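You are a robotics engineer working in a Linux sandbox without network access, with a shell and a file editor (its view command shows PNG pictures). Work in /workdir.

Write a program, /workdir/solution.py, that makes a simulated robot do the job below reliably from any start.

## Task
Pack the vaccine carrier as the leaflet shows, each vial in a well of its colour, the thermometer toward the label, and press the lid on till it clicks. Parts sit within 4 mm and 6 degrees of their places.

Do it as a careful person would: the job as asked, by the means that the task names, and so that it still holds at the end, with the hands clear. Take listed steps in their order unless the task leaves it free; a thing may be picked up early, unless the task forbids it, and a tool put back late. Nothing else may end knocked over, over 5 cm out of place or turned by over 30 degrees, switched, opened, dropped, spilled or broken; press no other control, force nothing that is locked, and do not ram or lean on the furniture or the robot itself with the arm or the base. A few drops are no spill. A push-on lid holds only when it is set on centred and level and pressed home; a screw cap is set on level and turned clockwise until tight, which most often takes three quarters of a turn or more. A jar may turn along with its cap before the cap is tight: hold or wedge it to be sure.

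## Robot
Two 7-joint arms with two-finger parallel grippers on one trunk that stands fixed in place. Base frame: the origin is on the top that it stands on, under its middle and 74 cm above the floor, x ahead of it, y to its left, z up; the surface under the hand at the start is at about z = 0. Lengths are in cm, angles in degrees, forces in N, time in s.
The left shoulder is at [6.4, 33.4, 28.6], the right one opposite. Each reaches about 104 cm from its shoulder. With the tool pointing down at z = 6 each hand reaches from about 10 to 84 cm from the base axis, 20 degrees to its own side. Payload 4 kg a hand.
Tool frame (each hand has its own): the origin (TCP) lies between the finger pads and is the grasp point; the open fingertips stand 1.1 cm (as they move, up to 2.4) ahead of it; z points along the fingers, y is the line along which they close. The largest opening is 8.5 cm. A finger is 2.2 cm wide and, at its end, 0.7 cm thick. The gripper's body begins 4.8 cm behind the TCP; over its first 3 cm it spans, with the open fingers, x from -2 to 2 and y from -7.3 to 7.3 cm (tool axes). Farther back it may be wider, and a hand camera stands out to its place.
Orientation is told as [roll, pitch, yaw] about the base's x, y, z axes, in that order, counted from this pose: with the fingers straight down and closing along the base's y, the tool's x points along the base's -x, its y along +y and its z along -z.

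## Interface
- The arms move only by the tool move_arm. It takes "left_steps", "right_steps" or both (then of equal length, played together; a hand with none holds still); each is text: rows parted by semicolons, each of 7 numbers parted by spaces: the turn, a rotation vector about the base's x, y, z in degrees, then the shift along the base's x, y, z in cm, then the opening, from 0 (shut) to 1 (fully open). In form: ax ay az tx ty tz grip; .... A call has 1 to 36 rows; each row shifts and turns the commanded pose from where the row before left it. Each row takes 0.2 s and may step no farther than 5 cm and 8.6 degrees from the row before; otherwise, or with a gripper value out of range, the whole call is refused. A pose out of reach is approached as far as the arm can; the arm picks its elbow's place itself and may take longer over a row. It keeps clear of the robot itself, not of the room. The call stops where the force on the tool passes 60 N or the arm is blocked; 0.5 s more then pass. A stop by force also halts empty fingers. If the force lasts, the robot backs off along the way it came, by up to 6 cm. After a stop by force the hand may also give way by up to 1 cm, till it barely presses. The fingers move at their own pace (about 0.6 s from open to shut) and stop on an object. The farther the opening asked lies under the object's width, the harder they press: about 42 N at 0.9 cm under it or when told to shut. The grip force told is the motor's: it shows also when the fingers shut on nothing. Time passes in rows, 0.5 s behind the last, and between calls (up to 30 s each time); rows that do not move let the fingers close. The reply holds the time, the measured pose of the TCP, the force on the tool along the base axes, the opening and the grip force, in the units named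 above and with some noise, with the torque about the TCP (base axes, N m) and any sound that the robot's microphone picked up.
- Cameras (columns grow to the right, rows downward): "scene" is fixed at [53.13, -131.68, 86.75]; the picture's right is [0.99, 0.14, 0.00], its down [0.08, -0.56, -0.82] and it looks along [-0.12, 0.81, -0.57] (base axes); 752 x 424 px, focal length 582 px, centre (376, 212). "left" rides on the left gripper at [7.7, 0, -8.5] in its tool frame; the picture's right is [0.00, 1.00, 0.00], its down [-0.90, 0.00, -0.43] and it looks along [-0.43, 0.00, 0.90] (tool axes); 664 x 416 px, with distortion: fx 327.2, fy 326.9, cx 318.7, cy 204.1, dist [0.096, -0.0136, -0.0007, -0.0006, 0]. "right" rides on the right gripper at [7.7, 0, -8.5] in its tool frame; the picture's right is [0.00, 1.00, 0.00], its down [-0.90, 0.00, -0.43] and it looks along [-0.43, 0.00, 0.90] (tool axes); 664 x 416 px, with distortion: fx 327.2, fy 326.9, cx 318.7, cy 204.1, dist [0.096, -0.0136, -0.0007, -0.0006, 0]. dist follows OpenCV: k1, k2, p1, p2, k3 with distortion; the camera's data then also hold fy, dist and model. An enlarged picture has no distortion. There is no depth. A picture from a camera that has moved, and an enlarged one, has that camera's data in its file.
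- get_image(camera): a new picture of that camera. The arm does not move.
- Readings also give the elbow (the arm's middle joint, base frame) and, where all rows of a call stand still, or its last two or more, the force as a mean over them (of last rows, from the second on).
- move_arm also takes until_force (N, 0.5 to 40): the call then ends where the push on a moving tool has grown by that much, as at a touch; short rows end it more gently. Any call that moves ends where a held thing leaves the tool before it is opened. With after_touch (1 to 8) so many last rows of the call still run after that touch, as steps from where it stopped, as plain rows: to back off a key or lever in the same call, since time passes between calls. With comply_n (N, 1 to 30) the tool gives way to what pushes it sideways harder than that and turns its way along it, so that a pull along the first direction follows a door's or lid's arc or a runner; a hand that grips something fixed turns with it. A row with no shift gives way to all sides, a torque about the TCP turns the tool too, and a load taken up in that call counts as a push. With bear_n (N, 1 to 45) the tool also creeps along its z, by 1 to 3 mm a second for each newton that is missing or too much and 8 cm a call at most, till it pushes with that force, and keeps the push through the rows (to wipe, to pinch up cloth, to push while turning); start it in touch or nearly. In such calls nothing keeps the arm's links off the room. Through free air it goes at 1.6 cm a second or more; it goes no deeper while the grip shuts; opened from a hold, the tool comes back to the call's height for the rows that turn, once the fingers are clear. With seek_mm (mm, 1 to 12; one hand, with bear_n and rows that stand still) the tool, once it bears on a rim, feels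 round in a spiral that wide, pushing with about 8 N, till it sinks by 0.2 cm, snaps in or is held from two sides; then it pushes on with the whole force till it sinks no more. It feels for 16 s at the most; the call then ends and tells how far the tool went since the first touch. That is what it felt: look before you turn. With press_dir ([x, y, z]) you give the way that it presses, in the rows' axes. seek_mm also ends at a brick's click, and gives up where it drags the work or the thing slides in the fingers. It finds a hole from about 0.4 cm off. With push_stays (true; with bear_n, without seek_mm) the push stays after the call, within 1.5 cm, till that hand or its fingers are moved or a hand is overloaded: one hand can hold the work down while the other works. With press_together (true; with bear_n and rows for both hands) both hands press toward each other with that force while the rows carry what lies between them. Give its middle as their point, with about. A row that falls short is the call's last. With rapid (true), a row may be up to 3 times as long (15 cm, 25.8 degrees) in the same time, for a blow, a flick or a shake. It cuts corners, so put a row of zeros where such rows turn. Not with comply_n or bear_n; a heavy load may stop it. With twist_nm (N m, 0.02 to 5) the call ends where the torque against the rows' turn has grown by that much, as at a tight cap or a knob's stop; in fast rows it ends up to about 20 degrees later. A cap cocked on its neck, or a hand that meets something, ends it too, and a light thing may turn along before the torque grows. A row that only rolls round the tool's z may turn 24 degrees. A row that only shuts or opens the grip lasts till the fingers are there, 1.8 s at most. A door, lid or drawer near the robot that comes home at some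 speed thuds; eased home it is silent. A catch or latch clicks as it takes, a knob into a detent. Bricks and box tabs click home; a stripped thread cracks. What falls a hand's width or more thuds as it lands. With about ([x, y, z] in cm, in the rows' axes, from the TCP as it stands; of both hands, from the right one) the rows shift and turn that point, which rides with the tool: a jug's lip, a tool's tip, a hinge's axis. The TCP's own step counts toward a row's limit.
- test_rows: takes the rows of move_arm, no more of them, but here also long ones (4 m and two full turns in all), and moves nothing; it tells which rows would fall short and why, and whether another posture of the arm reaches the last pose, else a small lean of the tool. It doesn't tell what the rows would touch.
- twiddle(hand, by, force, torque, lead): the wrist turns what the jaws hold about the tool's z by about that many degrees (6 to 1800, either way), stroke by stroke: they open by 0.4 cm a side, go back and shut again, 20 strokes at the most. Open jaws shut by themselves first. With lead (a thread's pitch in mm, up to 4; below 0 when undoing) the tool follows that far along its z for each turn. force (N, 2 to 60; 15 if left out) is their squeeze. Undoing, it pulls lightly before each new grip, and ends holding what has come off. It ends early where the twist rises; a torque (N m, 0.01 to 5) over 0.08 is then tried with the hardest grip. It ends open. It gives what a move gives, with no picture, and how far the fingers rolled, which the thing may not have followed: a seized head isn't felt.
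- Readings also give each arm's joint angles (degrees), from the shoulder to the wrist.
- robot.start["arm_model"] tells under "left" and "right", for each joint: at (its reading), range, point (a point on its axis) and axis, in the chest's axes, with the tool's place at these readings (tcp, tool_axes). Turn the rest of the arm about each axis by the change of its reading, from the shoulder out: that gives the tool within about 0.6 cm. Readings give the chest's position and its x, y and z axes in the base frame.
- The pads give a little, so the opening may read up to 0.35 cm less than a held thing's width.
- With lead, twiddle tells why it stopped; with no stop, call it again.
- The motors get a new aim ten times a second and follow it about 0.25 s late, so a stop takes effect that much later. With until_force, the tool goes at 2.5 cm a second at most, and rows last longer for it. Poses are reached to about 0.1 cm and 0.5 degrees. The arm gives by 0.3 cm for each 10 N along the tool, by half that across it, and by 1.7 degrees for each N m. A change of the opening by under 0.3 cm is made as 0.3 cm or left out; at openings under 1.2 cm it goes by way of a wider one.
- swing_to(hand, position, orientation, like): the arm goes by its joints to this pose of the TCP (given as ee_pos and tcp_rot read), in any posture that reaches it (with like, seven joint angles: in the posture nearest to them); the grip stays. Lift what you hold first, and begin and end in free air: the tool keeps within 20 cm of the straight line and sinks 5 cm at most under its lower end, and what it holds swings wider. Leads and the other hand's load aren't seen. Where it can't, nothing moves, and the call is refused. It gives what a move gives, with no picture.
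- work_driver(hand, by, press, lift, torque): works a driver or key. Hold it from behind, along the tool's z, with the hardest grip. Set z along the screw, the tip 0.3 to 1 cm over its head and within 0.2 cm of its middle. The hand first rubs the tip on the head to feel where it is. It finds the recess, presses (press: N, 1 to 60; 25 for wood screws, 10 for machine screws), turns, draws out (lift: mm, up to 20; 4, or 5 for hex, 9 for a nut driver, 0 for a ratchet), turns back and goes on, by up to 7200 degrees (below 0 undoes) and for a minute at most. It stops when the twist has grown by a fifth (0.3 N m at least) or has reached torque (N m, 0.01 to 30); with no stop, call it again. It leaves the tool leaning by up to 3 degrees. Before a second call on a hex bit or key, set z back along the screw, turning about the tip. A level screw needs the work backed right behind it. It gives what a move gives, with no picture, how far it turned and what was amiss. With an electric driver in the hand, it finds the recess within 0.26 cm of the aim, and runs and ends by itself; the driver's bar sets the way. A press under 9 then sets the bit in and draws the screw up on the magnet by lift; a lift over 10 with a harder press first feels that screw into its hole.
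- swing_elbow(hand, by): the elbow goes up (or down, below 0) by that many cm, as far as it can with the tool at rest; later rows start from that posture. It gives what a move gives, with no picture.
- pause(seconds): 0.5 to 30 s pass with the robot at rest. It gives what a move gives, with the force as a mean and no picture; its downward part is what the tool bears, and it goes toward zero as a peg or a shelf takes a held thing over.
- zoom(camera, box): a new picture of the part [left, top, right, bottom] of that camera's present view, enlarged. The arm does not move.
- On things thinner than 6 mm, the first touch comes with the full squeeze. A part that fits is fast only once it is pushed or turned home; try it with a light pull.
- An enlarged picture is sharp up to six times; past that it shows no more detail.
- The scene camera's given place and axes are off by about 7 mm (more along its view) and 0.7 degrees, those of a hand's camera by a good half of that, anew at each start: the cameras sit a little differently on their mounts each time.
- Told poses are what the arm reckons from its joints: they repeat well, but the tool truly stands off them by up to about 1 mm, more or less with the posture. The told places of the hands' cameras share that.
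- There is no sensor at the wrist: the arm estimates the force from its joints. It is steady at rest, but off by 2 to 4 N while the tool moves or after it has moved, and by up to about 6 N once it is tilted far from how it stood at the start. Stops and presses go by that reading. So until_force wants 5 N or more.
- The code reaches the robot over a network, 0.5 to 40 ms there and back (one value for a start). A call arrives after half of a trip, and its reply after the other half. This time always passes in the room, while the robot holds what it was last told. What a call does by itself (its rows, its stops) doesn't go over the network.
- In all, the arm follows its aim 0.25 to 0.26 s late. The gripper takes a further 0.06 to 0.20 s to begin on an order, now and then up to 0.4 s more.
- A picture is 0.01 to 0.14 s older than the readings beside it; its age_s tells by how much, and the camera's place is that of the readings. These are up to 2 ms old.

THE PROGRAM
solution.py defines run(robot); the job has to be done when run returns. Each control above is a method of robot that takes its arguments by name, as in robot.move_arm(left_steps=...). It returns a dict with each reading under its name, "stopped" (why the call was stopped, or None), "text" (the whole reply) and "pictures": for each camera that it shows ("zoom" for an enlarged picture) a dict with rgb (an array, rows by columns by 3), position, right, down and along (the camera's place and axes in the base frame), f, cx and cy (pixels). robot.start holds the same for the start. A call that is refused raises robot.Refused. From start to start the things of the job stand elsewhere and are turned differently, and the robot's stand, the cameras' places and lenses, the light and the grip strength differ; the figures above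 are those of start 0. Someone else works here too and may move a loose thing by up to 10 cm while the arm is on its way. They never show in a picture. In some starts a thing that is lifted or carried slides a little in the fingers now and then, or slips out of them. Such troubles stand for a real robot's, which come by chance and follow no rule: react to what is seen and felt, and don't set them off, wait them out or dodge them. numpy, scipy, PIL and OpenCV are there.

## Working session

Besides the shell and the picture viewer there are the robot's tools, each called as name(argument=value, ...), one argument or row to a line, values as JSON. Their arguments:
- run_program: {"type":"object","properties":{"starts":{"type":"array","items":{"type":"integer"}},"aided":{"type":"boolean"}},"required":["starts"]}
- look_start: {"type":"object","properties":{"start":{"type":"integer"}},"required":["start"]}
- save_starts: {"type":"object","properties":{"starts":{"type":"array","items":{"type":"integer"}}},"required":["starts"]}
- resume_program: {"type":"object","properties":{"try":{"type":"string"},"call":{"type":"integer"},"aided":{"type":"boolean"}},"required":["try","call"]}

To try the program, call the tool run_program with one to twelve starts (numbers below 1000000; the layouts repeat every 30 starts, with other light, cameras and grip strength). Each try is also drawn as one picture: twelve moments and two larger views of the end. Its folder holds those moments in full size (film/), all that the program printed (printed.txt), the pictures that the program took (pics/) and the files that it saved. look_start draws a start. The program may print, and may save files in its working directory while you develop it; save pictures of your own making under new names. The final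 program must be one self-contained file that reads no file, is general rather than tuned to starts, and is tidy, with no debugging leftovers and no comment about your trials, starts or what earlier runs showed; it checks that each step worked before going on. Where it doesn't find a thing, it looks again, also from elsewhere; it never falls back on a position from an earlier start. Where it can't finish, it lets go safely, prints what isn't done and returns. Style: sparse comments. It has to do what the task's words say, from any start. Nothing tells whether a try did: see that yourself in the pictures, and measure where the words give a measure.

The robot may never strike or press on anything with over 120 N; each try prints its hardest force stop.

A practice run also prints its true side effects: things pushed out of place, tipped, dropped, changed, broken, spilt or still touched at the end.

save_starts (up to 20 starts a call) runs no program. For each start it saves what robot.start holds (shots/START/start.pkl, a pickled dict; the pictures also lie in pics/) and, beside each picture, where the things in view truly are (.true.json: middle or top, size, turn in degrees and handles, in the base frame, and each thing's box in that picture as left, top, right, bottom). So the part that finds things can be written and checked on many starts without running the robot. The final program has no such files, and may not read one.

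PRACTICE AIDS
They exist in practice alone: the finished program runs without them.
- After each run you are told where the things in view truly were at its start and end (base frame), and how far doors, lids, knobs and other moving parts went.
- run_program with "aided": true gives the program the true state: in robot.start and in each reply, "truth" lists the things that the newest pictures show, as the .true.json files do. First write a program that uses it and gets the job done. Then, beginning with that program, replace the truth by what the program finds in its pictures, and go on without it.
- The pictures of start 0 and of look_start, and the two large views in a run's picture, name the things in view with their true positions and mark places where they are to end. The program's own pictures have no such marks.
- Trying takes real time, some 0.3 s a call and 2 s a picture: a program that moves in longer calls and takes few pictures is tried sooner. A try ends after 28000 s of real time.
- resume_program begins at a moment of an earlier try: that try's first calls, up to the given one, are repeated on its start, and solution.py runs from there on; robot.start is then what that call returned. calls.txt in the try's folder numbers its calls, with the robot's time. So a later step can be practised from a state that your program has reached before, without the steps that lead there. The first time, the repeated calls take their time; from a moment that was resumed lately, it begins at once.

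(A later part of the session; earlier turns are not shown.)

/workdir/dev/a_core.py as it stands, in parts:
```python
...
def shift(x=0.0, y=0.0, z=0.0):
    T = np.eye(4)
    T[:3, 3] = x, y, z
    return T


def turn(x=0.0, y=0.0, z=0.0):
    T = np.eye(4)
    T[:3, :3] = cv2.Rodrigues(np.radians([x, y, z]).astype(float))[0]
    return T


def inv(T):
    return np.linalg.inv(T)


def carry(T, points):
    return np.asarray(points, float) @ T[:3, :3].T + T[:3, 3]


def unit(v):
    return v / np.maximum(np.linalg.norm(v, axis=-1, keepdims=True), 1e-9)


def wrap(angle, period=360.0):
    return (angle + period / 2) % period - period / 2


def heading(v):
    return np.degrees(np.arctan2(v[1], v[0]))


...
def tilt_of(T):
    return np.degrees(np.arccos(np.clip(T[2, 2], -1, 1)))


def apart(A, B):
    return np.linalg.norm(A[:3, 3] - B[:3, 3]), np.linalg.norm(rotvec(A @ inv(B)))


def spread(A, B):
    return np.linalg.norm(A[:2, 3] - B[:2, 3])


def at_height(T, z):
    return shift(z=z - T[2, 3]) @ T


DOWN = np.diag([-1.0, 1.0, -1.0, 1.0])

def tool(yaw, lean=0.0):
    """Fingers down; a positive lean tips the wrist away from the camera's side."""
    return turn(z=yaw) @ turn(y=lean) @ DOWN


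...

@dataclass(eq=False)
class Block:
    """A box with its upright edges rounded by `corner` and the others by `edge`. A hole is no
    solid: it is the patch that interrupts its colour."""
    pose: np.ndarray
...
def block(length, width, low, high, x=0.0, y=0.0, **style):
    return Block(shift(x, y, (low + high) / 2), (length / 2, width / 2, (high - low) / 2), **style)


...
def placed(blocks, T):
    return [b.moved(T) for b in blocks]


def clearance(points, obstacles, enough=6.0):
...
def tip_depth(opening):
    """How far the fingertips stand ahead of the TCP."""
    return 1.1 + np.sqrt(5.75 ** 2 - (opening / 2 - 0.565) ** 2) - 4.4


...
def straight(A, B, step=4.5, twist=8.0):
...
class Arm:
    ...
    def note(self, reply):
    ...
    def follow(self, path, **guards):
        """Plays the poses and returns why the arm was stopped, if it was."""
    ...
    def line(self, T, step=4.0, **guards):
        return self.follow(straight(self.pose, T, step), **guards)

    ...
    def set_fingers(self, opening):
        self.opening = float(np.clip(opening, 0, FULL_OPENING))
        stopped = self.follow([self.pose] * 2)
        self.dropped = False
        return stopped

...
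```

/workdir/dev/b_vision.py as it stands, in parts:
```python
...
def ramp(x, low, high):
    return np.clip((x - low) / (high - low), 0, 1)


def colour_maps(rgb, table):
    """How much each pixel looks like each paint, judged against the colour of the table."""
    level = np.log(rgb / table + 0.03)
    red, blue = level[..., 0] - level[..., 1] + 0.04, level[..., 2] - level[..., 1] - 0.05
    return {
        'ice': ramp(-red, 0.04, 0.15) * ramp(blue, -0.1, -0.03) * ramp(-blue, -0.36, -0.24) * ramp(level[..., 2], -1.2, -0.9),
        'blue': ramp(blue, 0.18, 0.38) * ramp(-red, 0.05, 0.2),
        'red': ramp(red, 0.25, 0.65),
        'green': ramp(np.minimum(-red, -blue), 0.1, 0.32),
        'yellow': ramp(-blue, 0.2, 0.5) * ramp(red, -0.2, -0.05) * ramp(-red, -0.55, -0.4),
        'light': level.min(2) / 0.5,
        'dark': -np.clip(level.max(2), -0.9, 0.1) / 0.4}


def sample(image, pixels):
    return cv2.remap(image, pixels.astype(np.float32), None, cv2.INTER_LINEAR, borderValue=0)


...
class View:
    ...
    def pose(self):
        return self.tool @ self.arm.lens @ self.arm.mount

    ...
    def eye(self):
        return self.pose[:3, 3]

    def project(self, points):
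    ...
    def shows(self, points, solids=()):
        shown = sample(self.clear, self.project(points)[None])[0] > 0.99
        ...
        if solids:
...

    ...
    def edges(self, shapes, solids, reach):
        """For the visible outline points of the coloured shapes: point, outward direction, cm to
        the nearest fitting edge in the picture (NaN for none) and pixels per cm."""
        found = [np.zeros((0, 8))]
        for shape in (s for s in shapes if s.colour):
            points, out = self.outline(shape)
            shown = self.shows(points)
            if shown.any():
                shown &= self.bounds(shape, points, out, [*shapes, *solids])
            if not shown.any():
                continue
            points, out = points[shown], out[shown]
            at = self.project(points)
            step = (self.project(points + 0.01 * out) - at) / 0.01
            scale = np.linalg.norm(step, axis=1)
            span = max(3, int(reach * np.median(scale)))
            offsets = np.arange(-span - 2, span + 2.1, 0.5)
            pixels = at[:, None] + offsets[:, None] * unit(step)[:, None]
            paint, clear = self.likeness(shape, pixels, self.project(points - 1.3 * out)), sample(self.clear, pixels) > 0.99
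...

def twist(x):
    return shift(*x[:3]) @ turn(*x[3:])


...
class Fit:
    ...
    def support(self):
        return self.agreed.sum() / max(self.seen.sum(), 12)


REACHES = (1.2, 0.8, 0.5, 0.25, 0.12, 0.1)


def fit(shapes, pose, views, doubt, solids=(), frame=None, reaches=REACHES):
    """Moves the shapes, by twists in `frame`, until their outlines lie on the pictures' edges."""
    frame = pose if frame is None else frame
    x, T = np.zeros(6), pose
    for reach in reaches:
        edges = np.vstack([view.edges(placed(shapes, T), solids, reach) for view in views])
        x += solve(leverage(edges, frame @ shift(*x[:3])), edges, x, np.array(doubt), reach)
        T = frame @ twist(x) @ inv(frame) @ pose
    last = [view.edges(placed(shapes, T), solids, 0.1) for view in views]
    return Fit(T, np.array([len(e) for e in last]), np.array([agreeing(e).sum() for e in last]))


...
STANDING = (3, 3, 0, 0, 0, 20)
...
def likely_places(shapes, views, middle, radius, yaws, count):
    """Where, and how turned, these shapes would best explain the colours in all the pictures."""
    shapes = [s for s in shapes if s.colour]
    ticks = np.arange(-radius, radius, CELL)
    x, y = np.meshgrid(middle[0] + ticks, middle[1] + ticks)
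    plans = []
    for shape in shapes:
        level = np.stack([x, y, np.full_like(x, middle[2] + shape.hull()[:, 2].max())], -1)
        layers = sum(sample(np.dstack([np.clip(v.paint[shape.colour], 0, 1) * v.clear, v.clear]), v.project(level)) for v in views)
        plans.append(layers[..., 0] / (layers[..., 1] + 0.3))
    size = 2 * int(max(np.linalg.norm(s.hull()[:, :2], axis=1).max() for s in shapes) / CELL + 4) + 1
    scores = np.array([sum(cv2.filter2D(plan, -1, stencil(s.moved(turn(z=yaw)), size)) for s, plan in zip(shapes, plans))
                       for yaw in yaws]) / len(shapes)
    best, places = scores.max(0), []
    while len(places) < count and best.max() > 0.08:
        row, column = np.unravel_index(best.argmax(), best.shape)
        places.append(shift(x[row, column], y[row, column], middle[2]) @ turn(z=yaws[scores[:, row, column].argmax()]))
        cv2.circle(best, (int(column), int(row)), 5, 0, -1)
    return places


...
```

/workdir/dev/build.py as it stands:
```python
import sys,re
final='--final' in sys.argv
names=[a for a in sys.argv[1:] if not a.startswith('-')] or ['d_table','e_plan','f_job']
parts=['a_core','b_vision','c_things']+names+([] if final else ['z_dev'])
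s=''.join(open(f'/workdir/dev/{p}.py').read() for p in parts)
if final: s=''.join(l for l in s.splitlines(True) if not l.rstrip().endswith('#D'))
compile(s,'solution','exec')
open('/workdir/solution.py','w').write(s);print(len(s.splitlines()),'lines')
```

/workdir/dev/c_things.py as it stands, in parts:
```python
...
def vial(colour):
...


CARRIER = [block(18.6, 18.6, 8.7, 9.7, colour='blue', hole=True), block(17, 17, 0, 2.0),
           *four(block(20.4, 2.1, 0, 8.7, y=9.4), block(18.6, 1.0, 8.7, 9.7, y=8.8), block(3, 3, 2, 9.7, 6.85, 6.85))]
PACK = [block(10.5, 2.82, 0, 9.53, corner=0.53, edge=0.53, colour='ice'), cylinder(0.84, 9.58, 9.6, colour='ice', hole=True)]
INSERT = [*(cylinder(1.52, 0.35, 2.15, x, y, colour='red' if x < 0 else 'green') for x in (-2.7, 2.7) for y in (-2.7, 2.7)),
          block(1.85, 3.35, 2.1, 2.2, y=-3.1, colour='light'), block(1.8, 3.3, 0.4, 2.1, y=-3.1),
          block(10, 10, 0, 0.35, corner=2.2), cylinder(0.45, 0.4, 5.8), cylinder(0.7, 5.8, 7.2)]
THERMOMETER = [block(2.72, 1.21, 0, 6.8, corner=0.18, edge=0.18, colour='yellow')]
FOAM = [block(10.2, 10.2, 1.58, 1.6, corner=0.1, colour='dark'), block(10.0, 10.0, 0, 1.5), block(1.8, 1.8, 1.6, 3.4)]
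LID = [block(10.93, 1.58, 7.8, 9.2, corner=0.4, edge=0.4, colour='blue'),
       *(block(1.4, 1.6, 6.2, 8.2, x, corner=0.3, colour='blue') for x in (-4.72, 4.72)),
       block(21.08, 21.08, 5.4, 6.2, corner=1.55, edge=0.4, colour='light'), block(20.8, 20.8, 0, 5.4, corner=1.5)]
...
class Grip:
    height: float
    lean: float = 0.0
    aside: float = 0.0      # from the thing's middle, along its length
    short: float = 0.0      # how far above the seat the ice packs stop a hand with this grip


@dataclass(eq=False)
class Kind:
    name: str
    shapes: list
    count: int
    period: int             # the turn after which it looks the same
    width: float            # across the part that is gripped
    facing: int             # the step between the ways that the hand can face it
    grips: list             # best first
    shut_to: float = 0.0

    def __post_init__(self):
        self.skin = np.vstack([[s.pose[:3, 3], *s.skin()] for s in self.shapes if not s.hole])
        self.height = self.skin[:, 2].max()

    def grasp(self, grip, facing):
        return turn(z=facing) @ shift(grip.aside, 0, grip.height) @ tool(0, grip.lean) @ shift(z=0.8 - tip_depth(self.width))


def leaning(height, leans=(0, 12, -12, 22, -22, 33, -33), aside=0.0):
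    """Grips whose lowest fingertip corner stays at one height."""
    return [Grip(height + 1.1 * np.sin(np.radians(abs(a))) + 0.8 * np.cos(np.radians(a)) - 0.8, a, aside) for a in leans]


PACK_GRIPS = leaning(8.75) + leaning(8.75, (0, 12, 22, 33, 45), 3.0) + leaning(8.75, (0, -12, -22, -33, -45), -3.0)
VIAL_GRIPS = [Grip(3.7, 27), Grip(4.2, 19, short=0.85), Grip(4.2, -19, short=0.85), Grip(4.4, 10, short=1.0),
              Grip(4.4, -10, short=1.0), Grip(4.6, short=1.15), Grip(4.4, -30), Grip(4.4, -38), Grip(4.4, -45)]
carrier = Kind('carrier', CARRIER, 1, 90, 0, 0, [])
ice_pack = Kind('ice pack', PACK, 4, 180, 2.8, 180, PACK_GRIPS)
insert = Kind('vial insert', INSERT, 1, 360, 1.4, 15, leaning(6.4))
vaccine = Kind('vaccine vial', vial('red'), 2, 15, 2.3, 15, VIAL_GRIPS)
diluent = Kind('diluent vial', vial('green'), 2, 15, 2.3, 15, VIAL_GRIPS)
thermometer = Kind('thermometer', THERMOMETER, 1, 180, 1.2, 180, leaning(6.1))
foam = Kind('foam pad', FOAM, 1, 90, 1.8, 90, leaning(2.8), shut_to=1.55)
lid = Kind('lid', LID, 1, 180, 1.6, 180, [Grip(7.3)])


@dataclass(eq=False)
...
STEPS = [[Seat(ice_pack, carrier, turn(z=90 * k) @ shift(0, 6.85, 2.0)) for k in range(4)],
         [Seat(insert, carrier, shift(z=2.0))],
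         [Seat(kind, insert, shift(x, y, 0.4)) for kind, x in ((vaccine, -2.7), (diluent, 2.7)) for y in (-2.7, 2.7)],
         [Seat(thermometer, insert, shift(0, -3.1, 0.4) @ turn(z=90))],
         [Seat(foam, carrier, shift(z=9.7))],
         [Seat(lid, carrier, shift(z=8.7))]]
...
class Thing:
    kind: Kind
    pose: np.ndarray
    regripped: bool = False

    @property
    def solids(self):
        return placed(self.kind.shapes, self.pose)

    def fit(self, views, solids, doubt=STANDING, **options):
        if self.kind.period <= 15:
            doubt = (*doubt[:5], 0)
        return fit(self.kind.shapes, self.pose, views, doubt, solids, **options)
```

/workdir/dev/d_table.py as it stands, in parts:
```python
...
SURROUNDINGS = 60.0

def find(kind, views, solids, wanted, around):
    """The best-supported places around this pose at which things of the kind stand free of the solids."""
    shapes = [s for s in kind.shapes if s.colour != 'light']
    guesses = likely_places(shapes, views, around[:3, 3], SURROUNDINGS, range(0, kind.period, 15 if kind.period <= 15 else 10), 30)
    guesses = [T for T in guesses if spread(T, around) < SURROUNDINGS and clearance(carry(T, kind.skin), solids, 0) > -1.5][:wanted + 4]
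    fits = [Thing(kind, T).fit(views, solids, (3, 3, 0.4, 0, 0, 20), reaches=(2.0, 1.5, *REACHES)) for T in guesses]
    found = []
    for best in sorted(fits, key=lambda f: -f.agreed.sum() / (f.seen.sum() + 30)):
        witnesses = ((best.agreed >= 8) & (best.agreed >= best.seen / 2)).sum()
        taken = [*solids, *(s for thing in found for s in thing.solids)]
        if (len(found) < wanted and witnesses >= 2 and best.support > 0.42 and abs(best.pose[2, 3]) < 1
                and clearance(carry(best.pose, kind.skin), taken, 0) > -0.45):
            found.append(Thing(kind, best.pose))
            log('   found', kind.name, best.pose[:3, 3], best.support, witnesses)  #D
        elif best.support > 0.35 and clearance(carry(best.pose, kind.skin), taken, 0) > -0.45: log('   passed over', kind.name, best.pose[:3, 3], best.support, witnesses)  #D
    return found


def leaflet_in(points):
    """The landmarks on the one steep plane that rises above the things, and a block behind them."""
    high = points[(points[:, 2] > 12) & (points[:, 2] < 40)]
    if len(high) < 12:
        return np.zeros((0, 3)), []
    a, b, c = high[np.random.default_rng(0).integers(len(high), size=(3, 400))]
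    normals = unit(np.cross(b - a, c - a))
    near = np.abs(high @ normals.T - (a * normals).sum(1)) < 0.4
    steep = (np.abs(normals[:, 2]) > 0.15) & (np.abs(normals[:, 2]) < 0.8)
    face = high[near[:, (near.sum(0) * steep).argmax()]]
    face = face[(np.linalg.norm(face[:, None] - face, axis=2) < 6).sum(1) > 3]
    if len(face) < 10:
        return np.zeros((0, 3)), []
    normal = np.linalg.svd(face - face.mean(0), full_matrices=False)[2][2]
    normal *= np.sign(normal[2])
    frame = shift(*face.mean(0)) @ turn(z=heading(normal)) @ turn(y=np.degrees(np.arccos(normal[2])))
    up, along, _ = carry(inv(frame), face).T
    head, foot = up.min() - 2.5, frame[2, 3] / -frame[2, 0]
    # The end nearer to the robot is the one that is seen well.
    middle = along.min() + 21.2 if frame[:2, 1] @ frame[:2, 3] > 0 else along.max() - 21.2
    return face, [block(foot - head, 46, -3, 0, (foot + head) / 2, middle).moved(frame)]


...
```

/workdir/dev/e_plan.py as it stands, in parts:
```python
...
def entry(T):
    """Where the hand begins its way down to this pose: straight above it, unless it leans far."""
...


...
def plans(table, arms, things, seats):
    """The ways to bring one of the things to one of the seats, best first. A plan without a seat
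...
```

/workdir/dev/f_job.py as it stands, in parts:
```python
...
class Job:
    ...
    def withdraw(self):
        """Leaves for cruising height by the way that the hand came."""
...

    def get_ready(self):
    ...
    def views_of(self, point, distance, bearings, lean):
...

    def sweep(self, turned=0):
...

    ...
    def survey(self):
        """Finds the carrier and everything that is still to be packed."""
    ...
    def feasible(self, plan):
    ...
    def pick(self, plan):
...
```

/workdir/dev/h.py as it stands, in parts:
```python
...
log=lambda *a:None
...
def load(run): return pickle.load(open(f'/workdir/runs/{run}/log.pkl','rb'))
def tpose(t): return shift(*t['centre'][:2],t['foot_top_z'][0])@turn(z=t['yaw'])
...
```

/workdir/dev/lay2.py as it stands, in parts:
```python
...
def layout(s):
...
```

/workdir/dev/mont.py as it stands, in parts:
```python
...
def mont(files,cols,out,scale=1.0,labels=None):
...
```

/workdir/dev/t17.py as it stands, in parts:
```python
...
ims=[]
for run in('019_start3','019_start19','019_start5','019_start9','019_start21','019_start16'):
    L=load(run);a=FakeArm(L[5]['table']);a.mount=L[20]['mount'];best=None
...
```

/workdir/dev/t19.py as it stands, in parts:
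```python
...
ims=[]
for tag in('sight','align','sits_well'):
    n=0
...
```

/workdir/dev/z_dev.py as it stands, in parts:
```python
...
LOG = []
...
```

View /workdir/dev/m1.png

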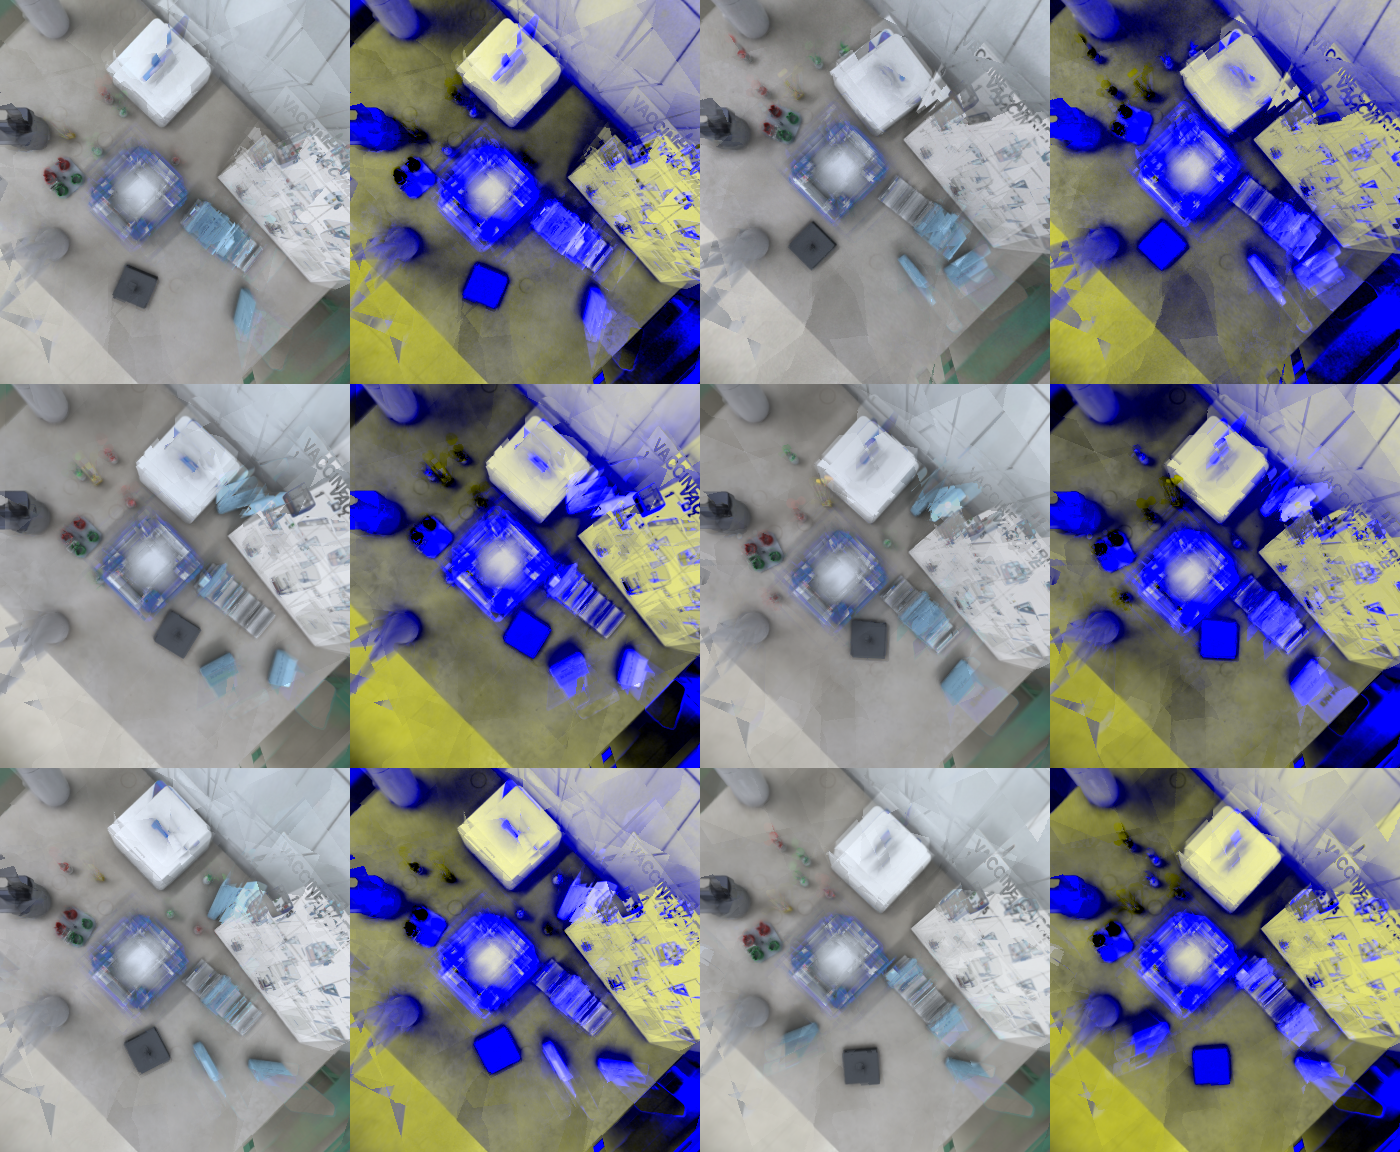

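```bash
cd /workdir/dev && cat lay2.py | head -20; cat > t22.py <<'E'
from lay2 import *
import collections
for s in range(30):
    st=layout(s);C=tpose([t for t in st if t['name']=='vaccine carrier'][0])
    r=[t for t in st if 'rack' in t['name']]
    print(s,'rack',(carry(inv(C),r[0]['centre'])[:2].round().tolist(),round(wrap(r[0]['yaw']-heading(C[:3,0])))) if r else None,[('R' if t['foot_top_z'][0]>.2 else tuple(np.round(t['centre'][:2]).astype(int).tolist())) for t in st if t['name']=='ice pack'])
E
python3 t22.py
```

```text
from h import *
import json,glob
def layout(s):
    st=[]
    for f in glob.glob(f'/workdir/shots/{s}/pics/*.true.json'):
        for t in json.load(open(f))['things']:
            if not any(u['name']==t['name'] and u['centre']==t['centre'] for u in st): st.append(t)
    return st
if __name__=='__main__':
    import collections;Y=collections.defaultdict(list)
    for s in range(30):
        st=layout(s);c=[t for t in st if t['name']=='vaccine carrier']
        if not c: continue
        C=tpose(c[0])
        for t in st:
            p=carry(inv(C),t['centre']);Y[t['name']].append([*p[:2],carry(inv(C)@tpose(t),block(*t['size'][:2],0,1).hull())[:,1].max()])
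    for k,v in Y.items(): print(k,len(v),np.min(v,0).round(0)[:2],np.max(v,0).round(1))
0 rack ([25.0, 9.0], 6) ['R', 'R', (58, -57), (47, -50)]
1 rack ([26.0, 9.0], 8) ['R', 'R', 'R', (62, -51)]
2 rack ([26.0, 9.0], 0) ['R', 'R', 'R', (32, -44)]
3 rack ([26.0, 8.0], 7) [(68, -39), (53, -41), 'R', 'R']
4 rack ([26.0, 9.0], -2) ['R', 'R', 'R', (70, -46)]
5 rack ([26.0, 10.0], 2) ['R', (48, 2), 'R', (62, -43)]
6 rack ([26.0, 7.0], 0) ['R', (65, -46), 'R', (48, -42)]
7 rack ([26.0, 9.0], -3) ['R', (68, -45), 'R', (60, -49)]
8 rack ([25.0, 10.0], 3) [(55, 0), 'R', (51, -47), (69, -49)]
9 rack ([26.0, 10.0], 1) [(50, -1), (44, -50), 'R', (65, -48)]
10 rack ([26.0, 10.0], -2) ['R', 'R', 'R', (66, -46)]
11 rack ([25.0, 3.0], -7) ['R', 'R', (60, -54), 'R']
12 rack ([26.0, 8.0], 4) ['R', 'R', (64, -51), 'R']
13 rack ([25.0, 11.0], -1) [(30, -40), (48, -41), (61, -50), 'R']
14 rack ([26.0, 8.0], -7) ['R', 'R', 'R', (50, -37)]
15 rack ([27.0, 8.0], 3) ['R', 'R', 'R', (68, -40)]
16 rack ([25.0, 10.0], -3) ['R', (69, -49), (20, -39), 'R']
17 rack ([25.0, 10.0], 1) ['R', 'R', (56, -39), (63, -50)]
18 rack ([28.0, 10.0], -2) ['R', (56, -13), 'R', (26, -52)]
19 rack ([25.0, 10.0], 5) ['R', (60, 4), (55, -44), (73, -45)]
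20 rack ([25.0, 10.0], -3) ['R', (48, -45), 'R', (61, -52)]
21 rack ([30.0, 9.0], -7) ['R', 'R', 'R', (26, -46)]
22 rack ([27.0, 9.0], -5) [(49, 0), 'R', (67, -27), (51, -38)]
23 rack ([26.0, 9.0], 2) ['R', 'R', 'R', (61, -42)]
24 rack ([25.0, 9.0], 1) [(58, 4), 'R', 'R', (66, -47)]
25 rack ([26.0, 9.0], 0) ['R', (53, -50), (62, -54), 'R']
26 rack ([26.0, 8.0], 0) ['R', 'R', (49, -45), 'R']
27 rack ([25.0, 8.0], 2) [(17, -16), (43, -64), 'R', 'R']
28 rack ([27.0, 9.0], 2) ['R', 'R', 'R', 'R']
29 rack ([25.0, 10.0], -5) ['R', (54, -27), (64, -50), 'R']
```

```bash
cd /workdir/dev && mkdir -p bak1 && cp [a-f]_*.py bak1/ && cat > t23.py <<'E'
from h import *
ims=[]
for run,key in(('019_start16','vacc'),('019_start18','ther'),('019_start18','dilu')):
    L=load(run);cur=None;n=0
    for l in open(f'/workdir/runs/{run}/log.txt'):
        if l.startswith('== plan'): cur=l[8:12]
        if l.startswith('  #') and cur==key and l.split()[1] in(('sits_well','align') if key!='ther' else('sight','align')) and n<3:
            e=L[int(l.split()[0][1:])];im=cv2.imdecode(e['png'],1)[:, 120:520,::-1].copy();cv2.putText(im,run+l[:16],(5,20),0,.6,(0,255,255),2);ims.append(im);n+=1
mont(ims,3,'m1.png',1)
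E
python3 t23.py; grep -A14 "plan dilu" ../runs/019_start7/log.txt | grep -v cpu | tail -32 | cut -c1-200
```

```text
== plan diluent vial [33.43, 22.16, 0.11] right 4.84 0 lean 27 0.0 
   sight 0.13 0.0 1.0 [18] e[-0.09,0.04,0.11]
   sight 0.07 0.0 1.0 [35] e[-0.16,0.05,0.11]
   grip 2.39 24.2
   gripped [-0.04, -0.02, -0.02] 0.88 [32] e[-0.2,-0.03,0.11]
   in hand [-0.03, 0.0, 0.15] [0.0, -0.04, 0.0] 0.88 [26] w 2.39 e[0.0,0.08,0.27]
   carrier [-0.13, 0.19] 0.05 0.6 [215]
   wells [-0.01, -0.08] 0.08 0.55 [31]
   lower 6 0.27 [-0.06, 0.03] [0.2, 0.1, 2.6] w 2.39
   carrier [0.07, -0.03] -0.03 0.6 [368]
--
== plan diluent vial [13.5, -29.51, -0.12] right -2.93 0 lean -38 0.0 STAGE
   sight 0.09 0.0 0.9 [29] e[0.04,-0.03,-0.12]
   sight 0.41 0.0 0.66 [53] e[-0.36,0.01,-0.12]
SETBACK the right arm was stopped: fell short
SETBACK the right arm was stopped: fell short
```

View /workdir/dev/m1.png

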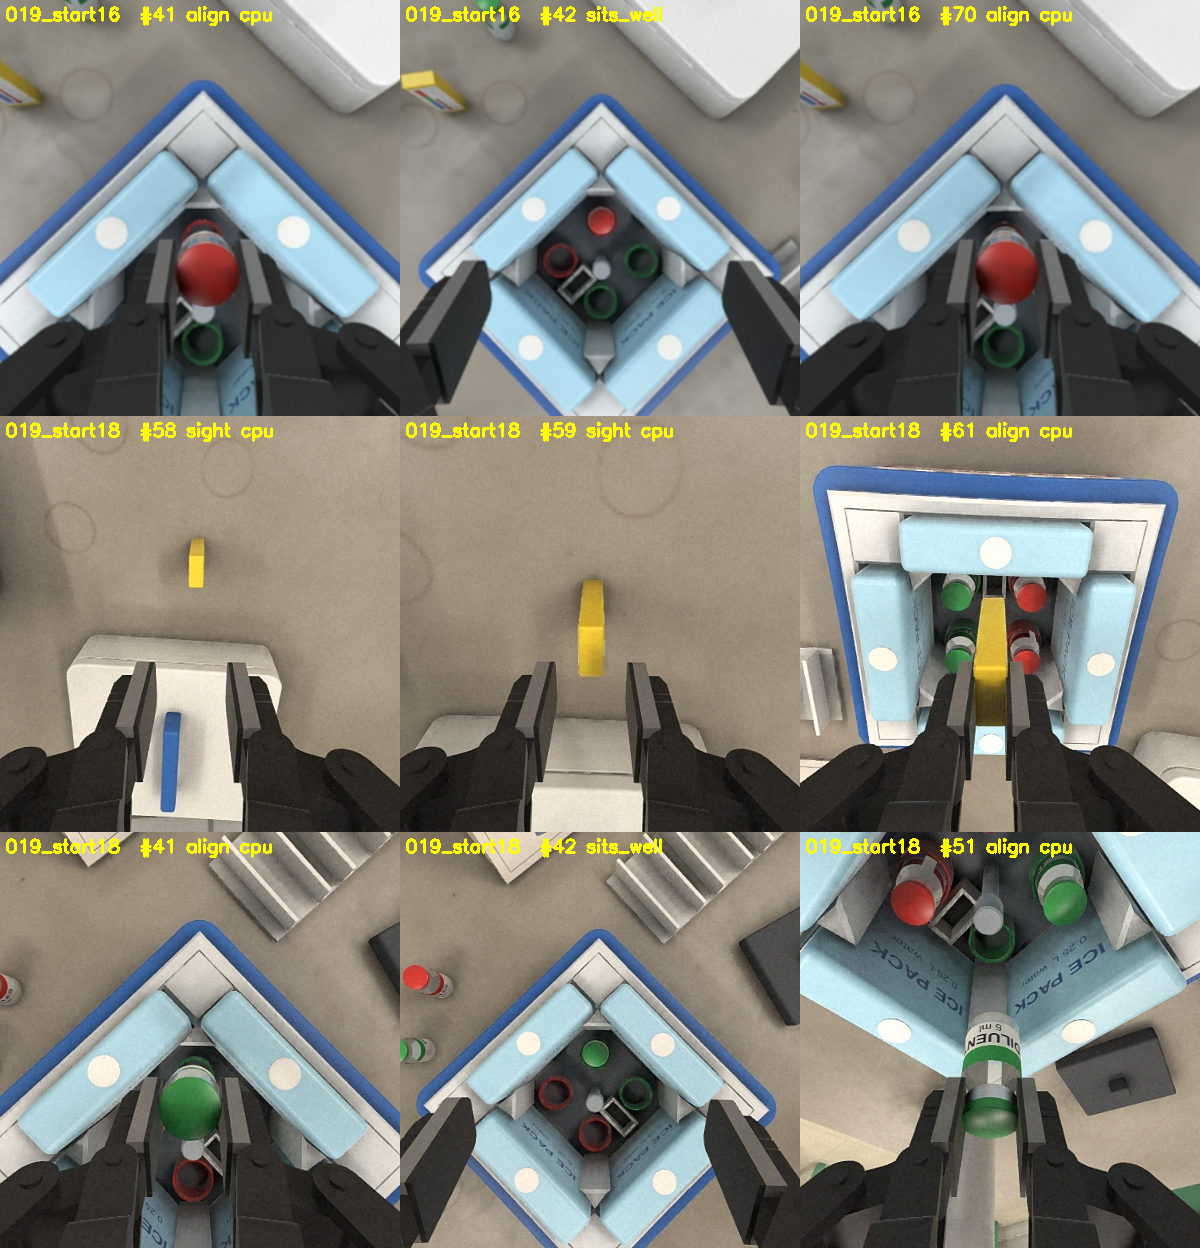

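```bash
cd /workdir/dev && python3 - <<'E'
def sub(f,a,b):
    s=open(f).read();assert s.count(a)==1,(f,a,s.count(a));open(f,'w').write(s.replace(a,b))
# core
sub('a_core.py','''DOWN = np.diag''','''def level(T):
    return shift(*T[:3, 3]) @ turn(z=heading(T[:3, 0]))


DOWN = np.diag''')
# vision
sub('b_vision.py','''    level = np.log(rgb / table + 0.03)
    red, blue = level[..., 0] - level[..., 1] + 0.04, level[..., 2] - level[..., 1] - 0.05''','''    tone = np.log(rgb / table + 0.03)
    red, blue = tone[..., 0] - tone[..., 1] + 0.04, tone[..., 2] - tone[..., 1] - 0.05''')
sub('b_vision.py','ramp(level[..., 2], -1.2, -0.9)','ramp(tone[..., 2], -1.2, -0.9)')
sub('b_vision.py',"'light': level.min(2)","'light': tone.min(2)")
sub('b_vision.py',"-np.clip(level.max(2)","-np.clip(tone.max(2)")
sub('b_vision.py','''        level = np.stack([x, y, np.full_like''','''        top = np.stack([x, y, np.full_like''')
sub('b_vision.py','v.project(level))','v.project(top))')
sub('b_vision.py','''            shown = self.shows(points)
            if shown.any():''','''            shown = self.shows(points)
            if shape.colour == 'dark':
                # Where the side below a dark face shows, the two cannot be told apart.
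                shown &= out @ shape.pose[:3, 2] > -0.03
            if shown.any():''')
sub('b_vision.py','''def twist(x):''','''def painted(colour, patch, half, views, solids, facing=0.3):
    """For each view that sees it, how much the rectangle round this pose's z axis shows the paint."""
    points = carry(patch, [[x * half[0], y * half[1], 0] for x, y in itertools.product(np.linspace(-1, 1, 9), repeat=2)])
    shares = []
    for view in views:
        shown = view.shows(points, solids)
        if unit(view.eye - patch[:3, 3]) @ patch[:3, 2] > facing and shown.mean() > 0.4:
            shares.append(sample(view.paint[colour], view.project(points[shown])[None]).mean())
    return shares


def twist(x):''')
sub('b_vision.py','''    frame = pose if frame is None else frame''','''    frame = level(pose) if frame is None else frame''')
sub('b_vision.py','''        return self.agreed.sum() / max(self.seen.sum(), 12)
''','''        return self.agreed.sum() / max(self.seen.sum(), 12)

    @property
    def weight(self):
        return self.agreed.sum() / (self.seen.sum() + 30)
''')
# things
sub('c_things.py','''

@dataclass
class Grip:''','''
RACK = [block(24.6, 9.2, 0, 2.4), *(block(0.3, 8.2, 2.5, 2.6, slot + side, colour='light') for slot in (-9, -3, 3, 9) for side in (-1.75, 1.75))]


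@dataclass
class Grip:''')
s=open('c_things.py').read()
a=s.index("    short: float = 0.0 ");b=s.index("@dataclass(eq=False)\nclass Seat")
s=s[:a]+'''    short: float = 0.0      # how far above the seat the ice packs stop a hand with this grip
    width: float = None     # given for a grip across the thing's length, not its thickness


@dataclass(eq=False)
class Kind:
    name: str
    shapes: list
    count: int = 1
    period: int = 180       # the turn after which it looks the same
    width: float = 0.0      # across the part that is gripped
    facing: int = 180       # the step between the ways that the hand can face it
    grips: list = ()        # best first
    mishaps: list = ()      # how it may have landed: turn about its x and height of its middle
    shut_to: float = 0.0

    def __post_init__(self):
        self.skin = np.vstack([[s.pose[:3, 3], *s.skin()] for s in self.shapes if not s.hole])
        self.height = self.skin[:, 2].max()
        self.middle = shift(z=self.height / 2)

    def span(self, grip):
        return grip.width or self.width

    def grasp(self, grip, facing):
        return (turn(z=facing + 90 * bool(grip.width)) @ shift(grip.aside, 0, grip.height)
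                @ tool(0, grip.lean) @ shift(z=0.8 - tip_depth(self.span(grip))))


def leaning(height, leans=(0, 12, -12, 22, -22, 33, -33), aside=0.0):
    """Grips whose lowest fingertip corner stays at one height."""
    return [Grip(height + 1.1 * np.sin(np.radians(abs(a))) + 0.8 * np.cos(np.radians(a)) - 0.8, a, aside) for a in leans]


PACK_GRIPS = leaning(8.75) + leaning(8.75, (0, 12, 22, 33, 45), 3.0) + leaning(8.75, (0, -12, -22, -33, -45), -3.0)
VIAL_GRIPS = [Grip(3.7, 27), Grip(4.2, 19, short=0.85), Grip(4.2, -19, short=0.85), Grip(4.4, 10, short=1.0),
              Grip(4.4, -10, short=1.0), Grip(4.6, short=1.15), Grip(4.4, -30), Grip(4.4, -38), Grip(4.4, -45),
              Grip(2.6, 60, 0.35), Grip(2.6, 48, 0.35)]
THERMOMETER_GRIPS = leaning(6.1) + [Grip(4.2, lean, 0.86, width=2.7) for lean in (60, 48)]
carrier = Kind('carrier', CARRIER, period=90)
rack = Kind('rack', RACK)
ice_pack = Kind('ice pack', PACK, 4, 180, 2.8, 180, PACK_GRIPS, [(90, 1.4), (0, 7.5)])
insert = Kind('vial insert', INSERT, 1, 360, 1.4, 15, leaning(6.4), [(0, 6.2), (0, 14.0)])
vaccine = Kind('vaccine vial', vial('red'), 2, 15, 2.3, 15, VIAL_GRIPS, [(90, 1.2)])
diluent = Kind('diluent vial', vial('green'), 2, 15, 2.3, 15, VIAL_GRIPS, [(90, 1.2)])
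thermometer = Kind('thermometer', THERMOMETER, 1, 180, 1.2, 180, THERMOMETER_GRIPS, [(90, 0.6)])
foam = Kind('foam pad', FOAM, 1, 90, 1.8, 90, leaning(2.6, (12, 22, 33, 0, -12, -22, -33)), [(0, 12.5), (0, 3.2)], 1.2)
lid = Kind('lid', LID, 1, 180, 1.6, 180, [Grip(7.3)], [(0, 15.0), (0, 6.5)])


'''+s[b:]
a=s.index("    def fit(self, views")
s=s[:a]+'''    @property
    def middle(self):
        return self.pose @ self.kind.middle

    @property
    def upright(self):
        return tilt_of(self.pose) < 4

    def fit(self, views, solids, doubt=STANDING, **options):
        if self.kind.period <= 15 and self.upright:
            doubt = (*doubt[:5], 0)
        return fit(self.kind.shapes, self.pose, views, doubt, solids, level(self.middle), **options)
'''
open('c_things.py','w').write(s)
# table
s=open('d_table.py').read()
a=s.index("def find(");b=s.index("def leaflet_in")
s=s[:a]+'''def accepted(kind, fits, solids, wanted, overlap):
    """The best of these fits that several views bear out and that stand free of the solids and of each other."""
    found = []
    for best in sorted(fits, key=lambda f: -f.weight):
        witnesses = ((best.agreed >= 8) & (best.agreed >= best.seen / 2)).sum()
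        taken, skin = [*solids, *(s for thing in found for s in thing.solids)], carry(best.pose, kind.skin)
        if len(found) < wanted and witnesses >= 2 and best.support > 0.42 and min(clearance(skin, taken, 0), skin[:, 2].min()) > -overlap:
            found.append(Thing(kind, best.pose))
            log('   found', kind.name, best.pose[:3, 3], tilt_of(best.pose), best.support, witnesses)  #D
        elif best.support > 0.35 and clearance(skin, taken, 0) > -overlap: log('   passed over', kind.name, best.pose[:3, 3], tilt_of(best.pose), best.support, witnesses)  #D
    return found


def guesses(kind, rest, period, views, solids, around, count):
    shapes = placed([s for s in kind.shapes if s.colour != 'light' or kind is rack], rest)
    places = likely_places(shapes, views, at_height(around, 0)[:3, 3], SURROUNDINGS, range(0, period, 15 if period <= 15 else 10), 30)
    return [T @ rest for T in places if spread(T, around) < SURROUNDINGS and clearance(carry(T @ rest, kind.skin), solids, 0) > -1.5][:count]


def find(kind, views, solids, wanted, around):
    """Things of this kind that stand on the table."""
    fits = [Thing(kind, T).fit(views, solids, (3, 3, 0.4, 0, 0, 20), reaches=(2.0, 1.5, *REACHES))
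            for T in guesses(kind, np.eye(4), kind.period, views, solids, around, wanted + 4)]
    return accepted(kind, [best for best in fits if abs(best.pose[2, 3]) < 1], solids, wanted, 0.7)


def refit(thing, views, solids):
    """The best fit of a thing that may lean on something."""
    middle, lever = shift(*thing.middle[:3, 3]), np.abs(carry(thing.pose, thing.kind.skin) - thing.middle[:3, 3])[:, :2].max()
    leans = [shift(z=lever * np.sin(np.radians(angle)) * 0.7) @ turn(*(angle * level(thing.pose @ turn(z=way))[:3, 0]))
             for angle in (18, 45) for way in ()]
    return None


'''+s[b:]
open('d_table.py','w').write(s)
E
```

```text
(no output)
```

```bash
cd /workdir/dev && cat > t_drop.py <<'E'

def run(robot):
    job=Job(robot);job.get_ready();job.survey();tb=job.table
    rng=np.random.default_rng(int(abs(tb.loose[0].pose[0,3])*100))
    plain=job.withdraw
    things=[t for t in tb.loose if t.kind is ice_pack]+[next(t for t in tb.loose if t.kind is k) for k in(vaccine,diluent,thermometer)]
    for th in things:
        a=job.arm
        try:
            tb.vacated=[np.eye(4)]
            plan=[p for p in plans(tb,[a],[th],STEPS[0] if th.kind is ice_pack else []) if job.feasible(p)][:1] if 0 else next((p for p in plans(tb,[a],[th],[])[:6] if job.feasible(p)),None)
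            if plan is None: continue
            job.setbacks=1;job.withdraw=lambda:None;job.pick(plan);job.withdraw=plain
            P=a.pose;up=at_height(P,P[2,3]+6);path=straight(P,up,2.0)+straight(up,entry(P),3.0);n=len(path)
            k=int(rng.integers(n-3,n+2));job.held=None
            if k>=n:
                a.follow(path);d=unit((tb.packed[0].pose[:3,3]-P[:3,3])*[1,1,0]);path=[shift(*(3*i*d))@a.pose@turn(z=4*i) for i in range(1,6)];k-=n
            rows=a.rows(path,a.pose)['right_steps'].split('; ')
            rows=[r if i<k else ' '.join(r.split()[:6]+['%.3f'%((a.width+1)/8.5)]) for i,r in enumerate(rows)]
            a.note(robot.move_arm(right_steps='; '.join(rows)));a.opening=a.width+1;a.set_fingers(8.5);a.line(at_height(a.pose,24))
            log('DROP',th.kind.name,th.pose[:3,3],k,len(path))
        except Setback as e:
            job.withdraw=plain;job.held=None;log('skip',e);a.set_fingers(5);job.withdraw()
    tb.loose=[];log('SWEEP',len(LOG));vs=job.sweep();seen={}
    for v in vs:
        for t in v.truth: seen[t['name'],tuple(t['centre'])]=t
    for t in seen.values():
        if t['name'] in('ice pack','thermometer') or t.get('tilt',0)>3:
            log('STATE',t['name'],t['centre'],t['yaw'],t.get('tilt'),t['foot_top_z'],len(LOG))
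            if t['name'] in('ice pack','thermometer') and t.get('tilt',0)>3:
                try: job.views_of(np.array(t['centre']),34,t['yaw']+np.arange(0,360,90),-5)
                except Setback: pass
E
mkdir -p old && cp bak1/*.py old/ && cp z_dev.py t_drop.py old/ && sed 's#/workdir/dev/{p}#/workdir/dev/old/{p}#' build.py > old/build.py && python3 old/build.py d_table e_plan f_job t_drop
```

```text
1373 lines
```

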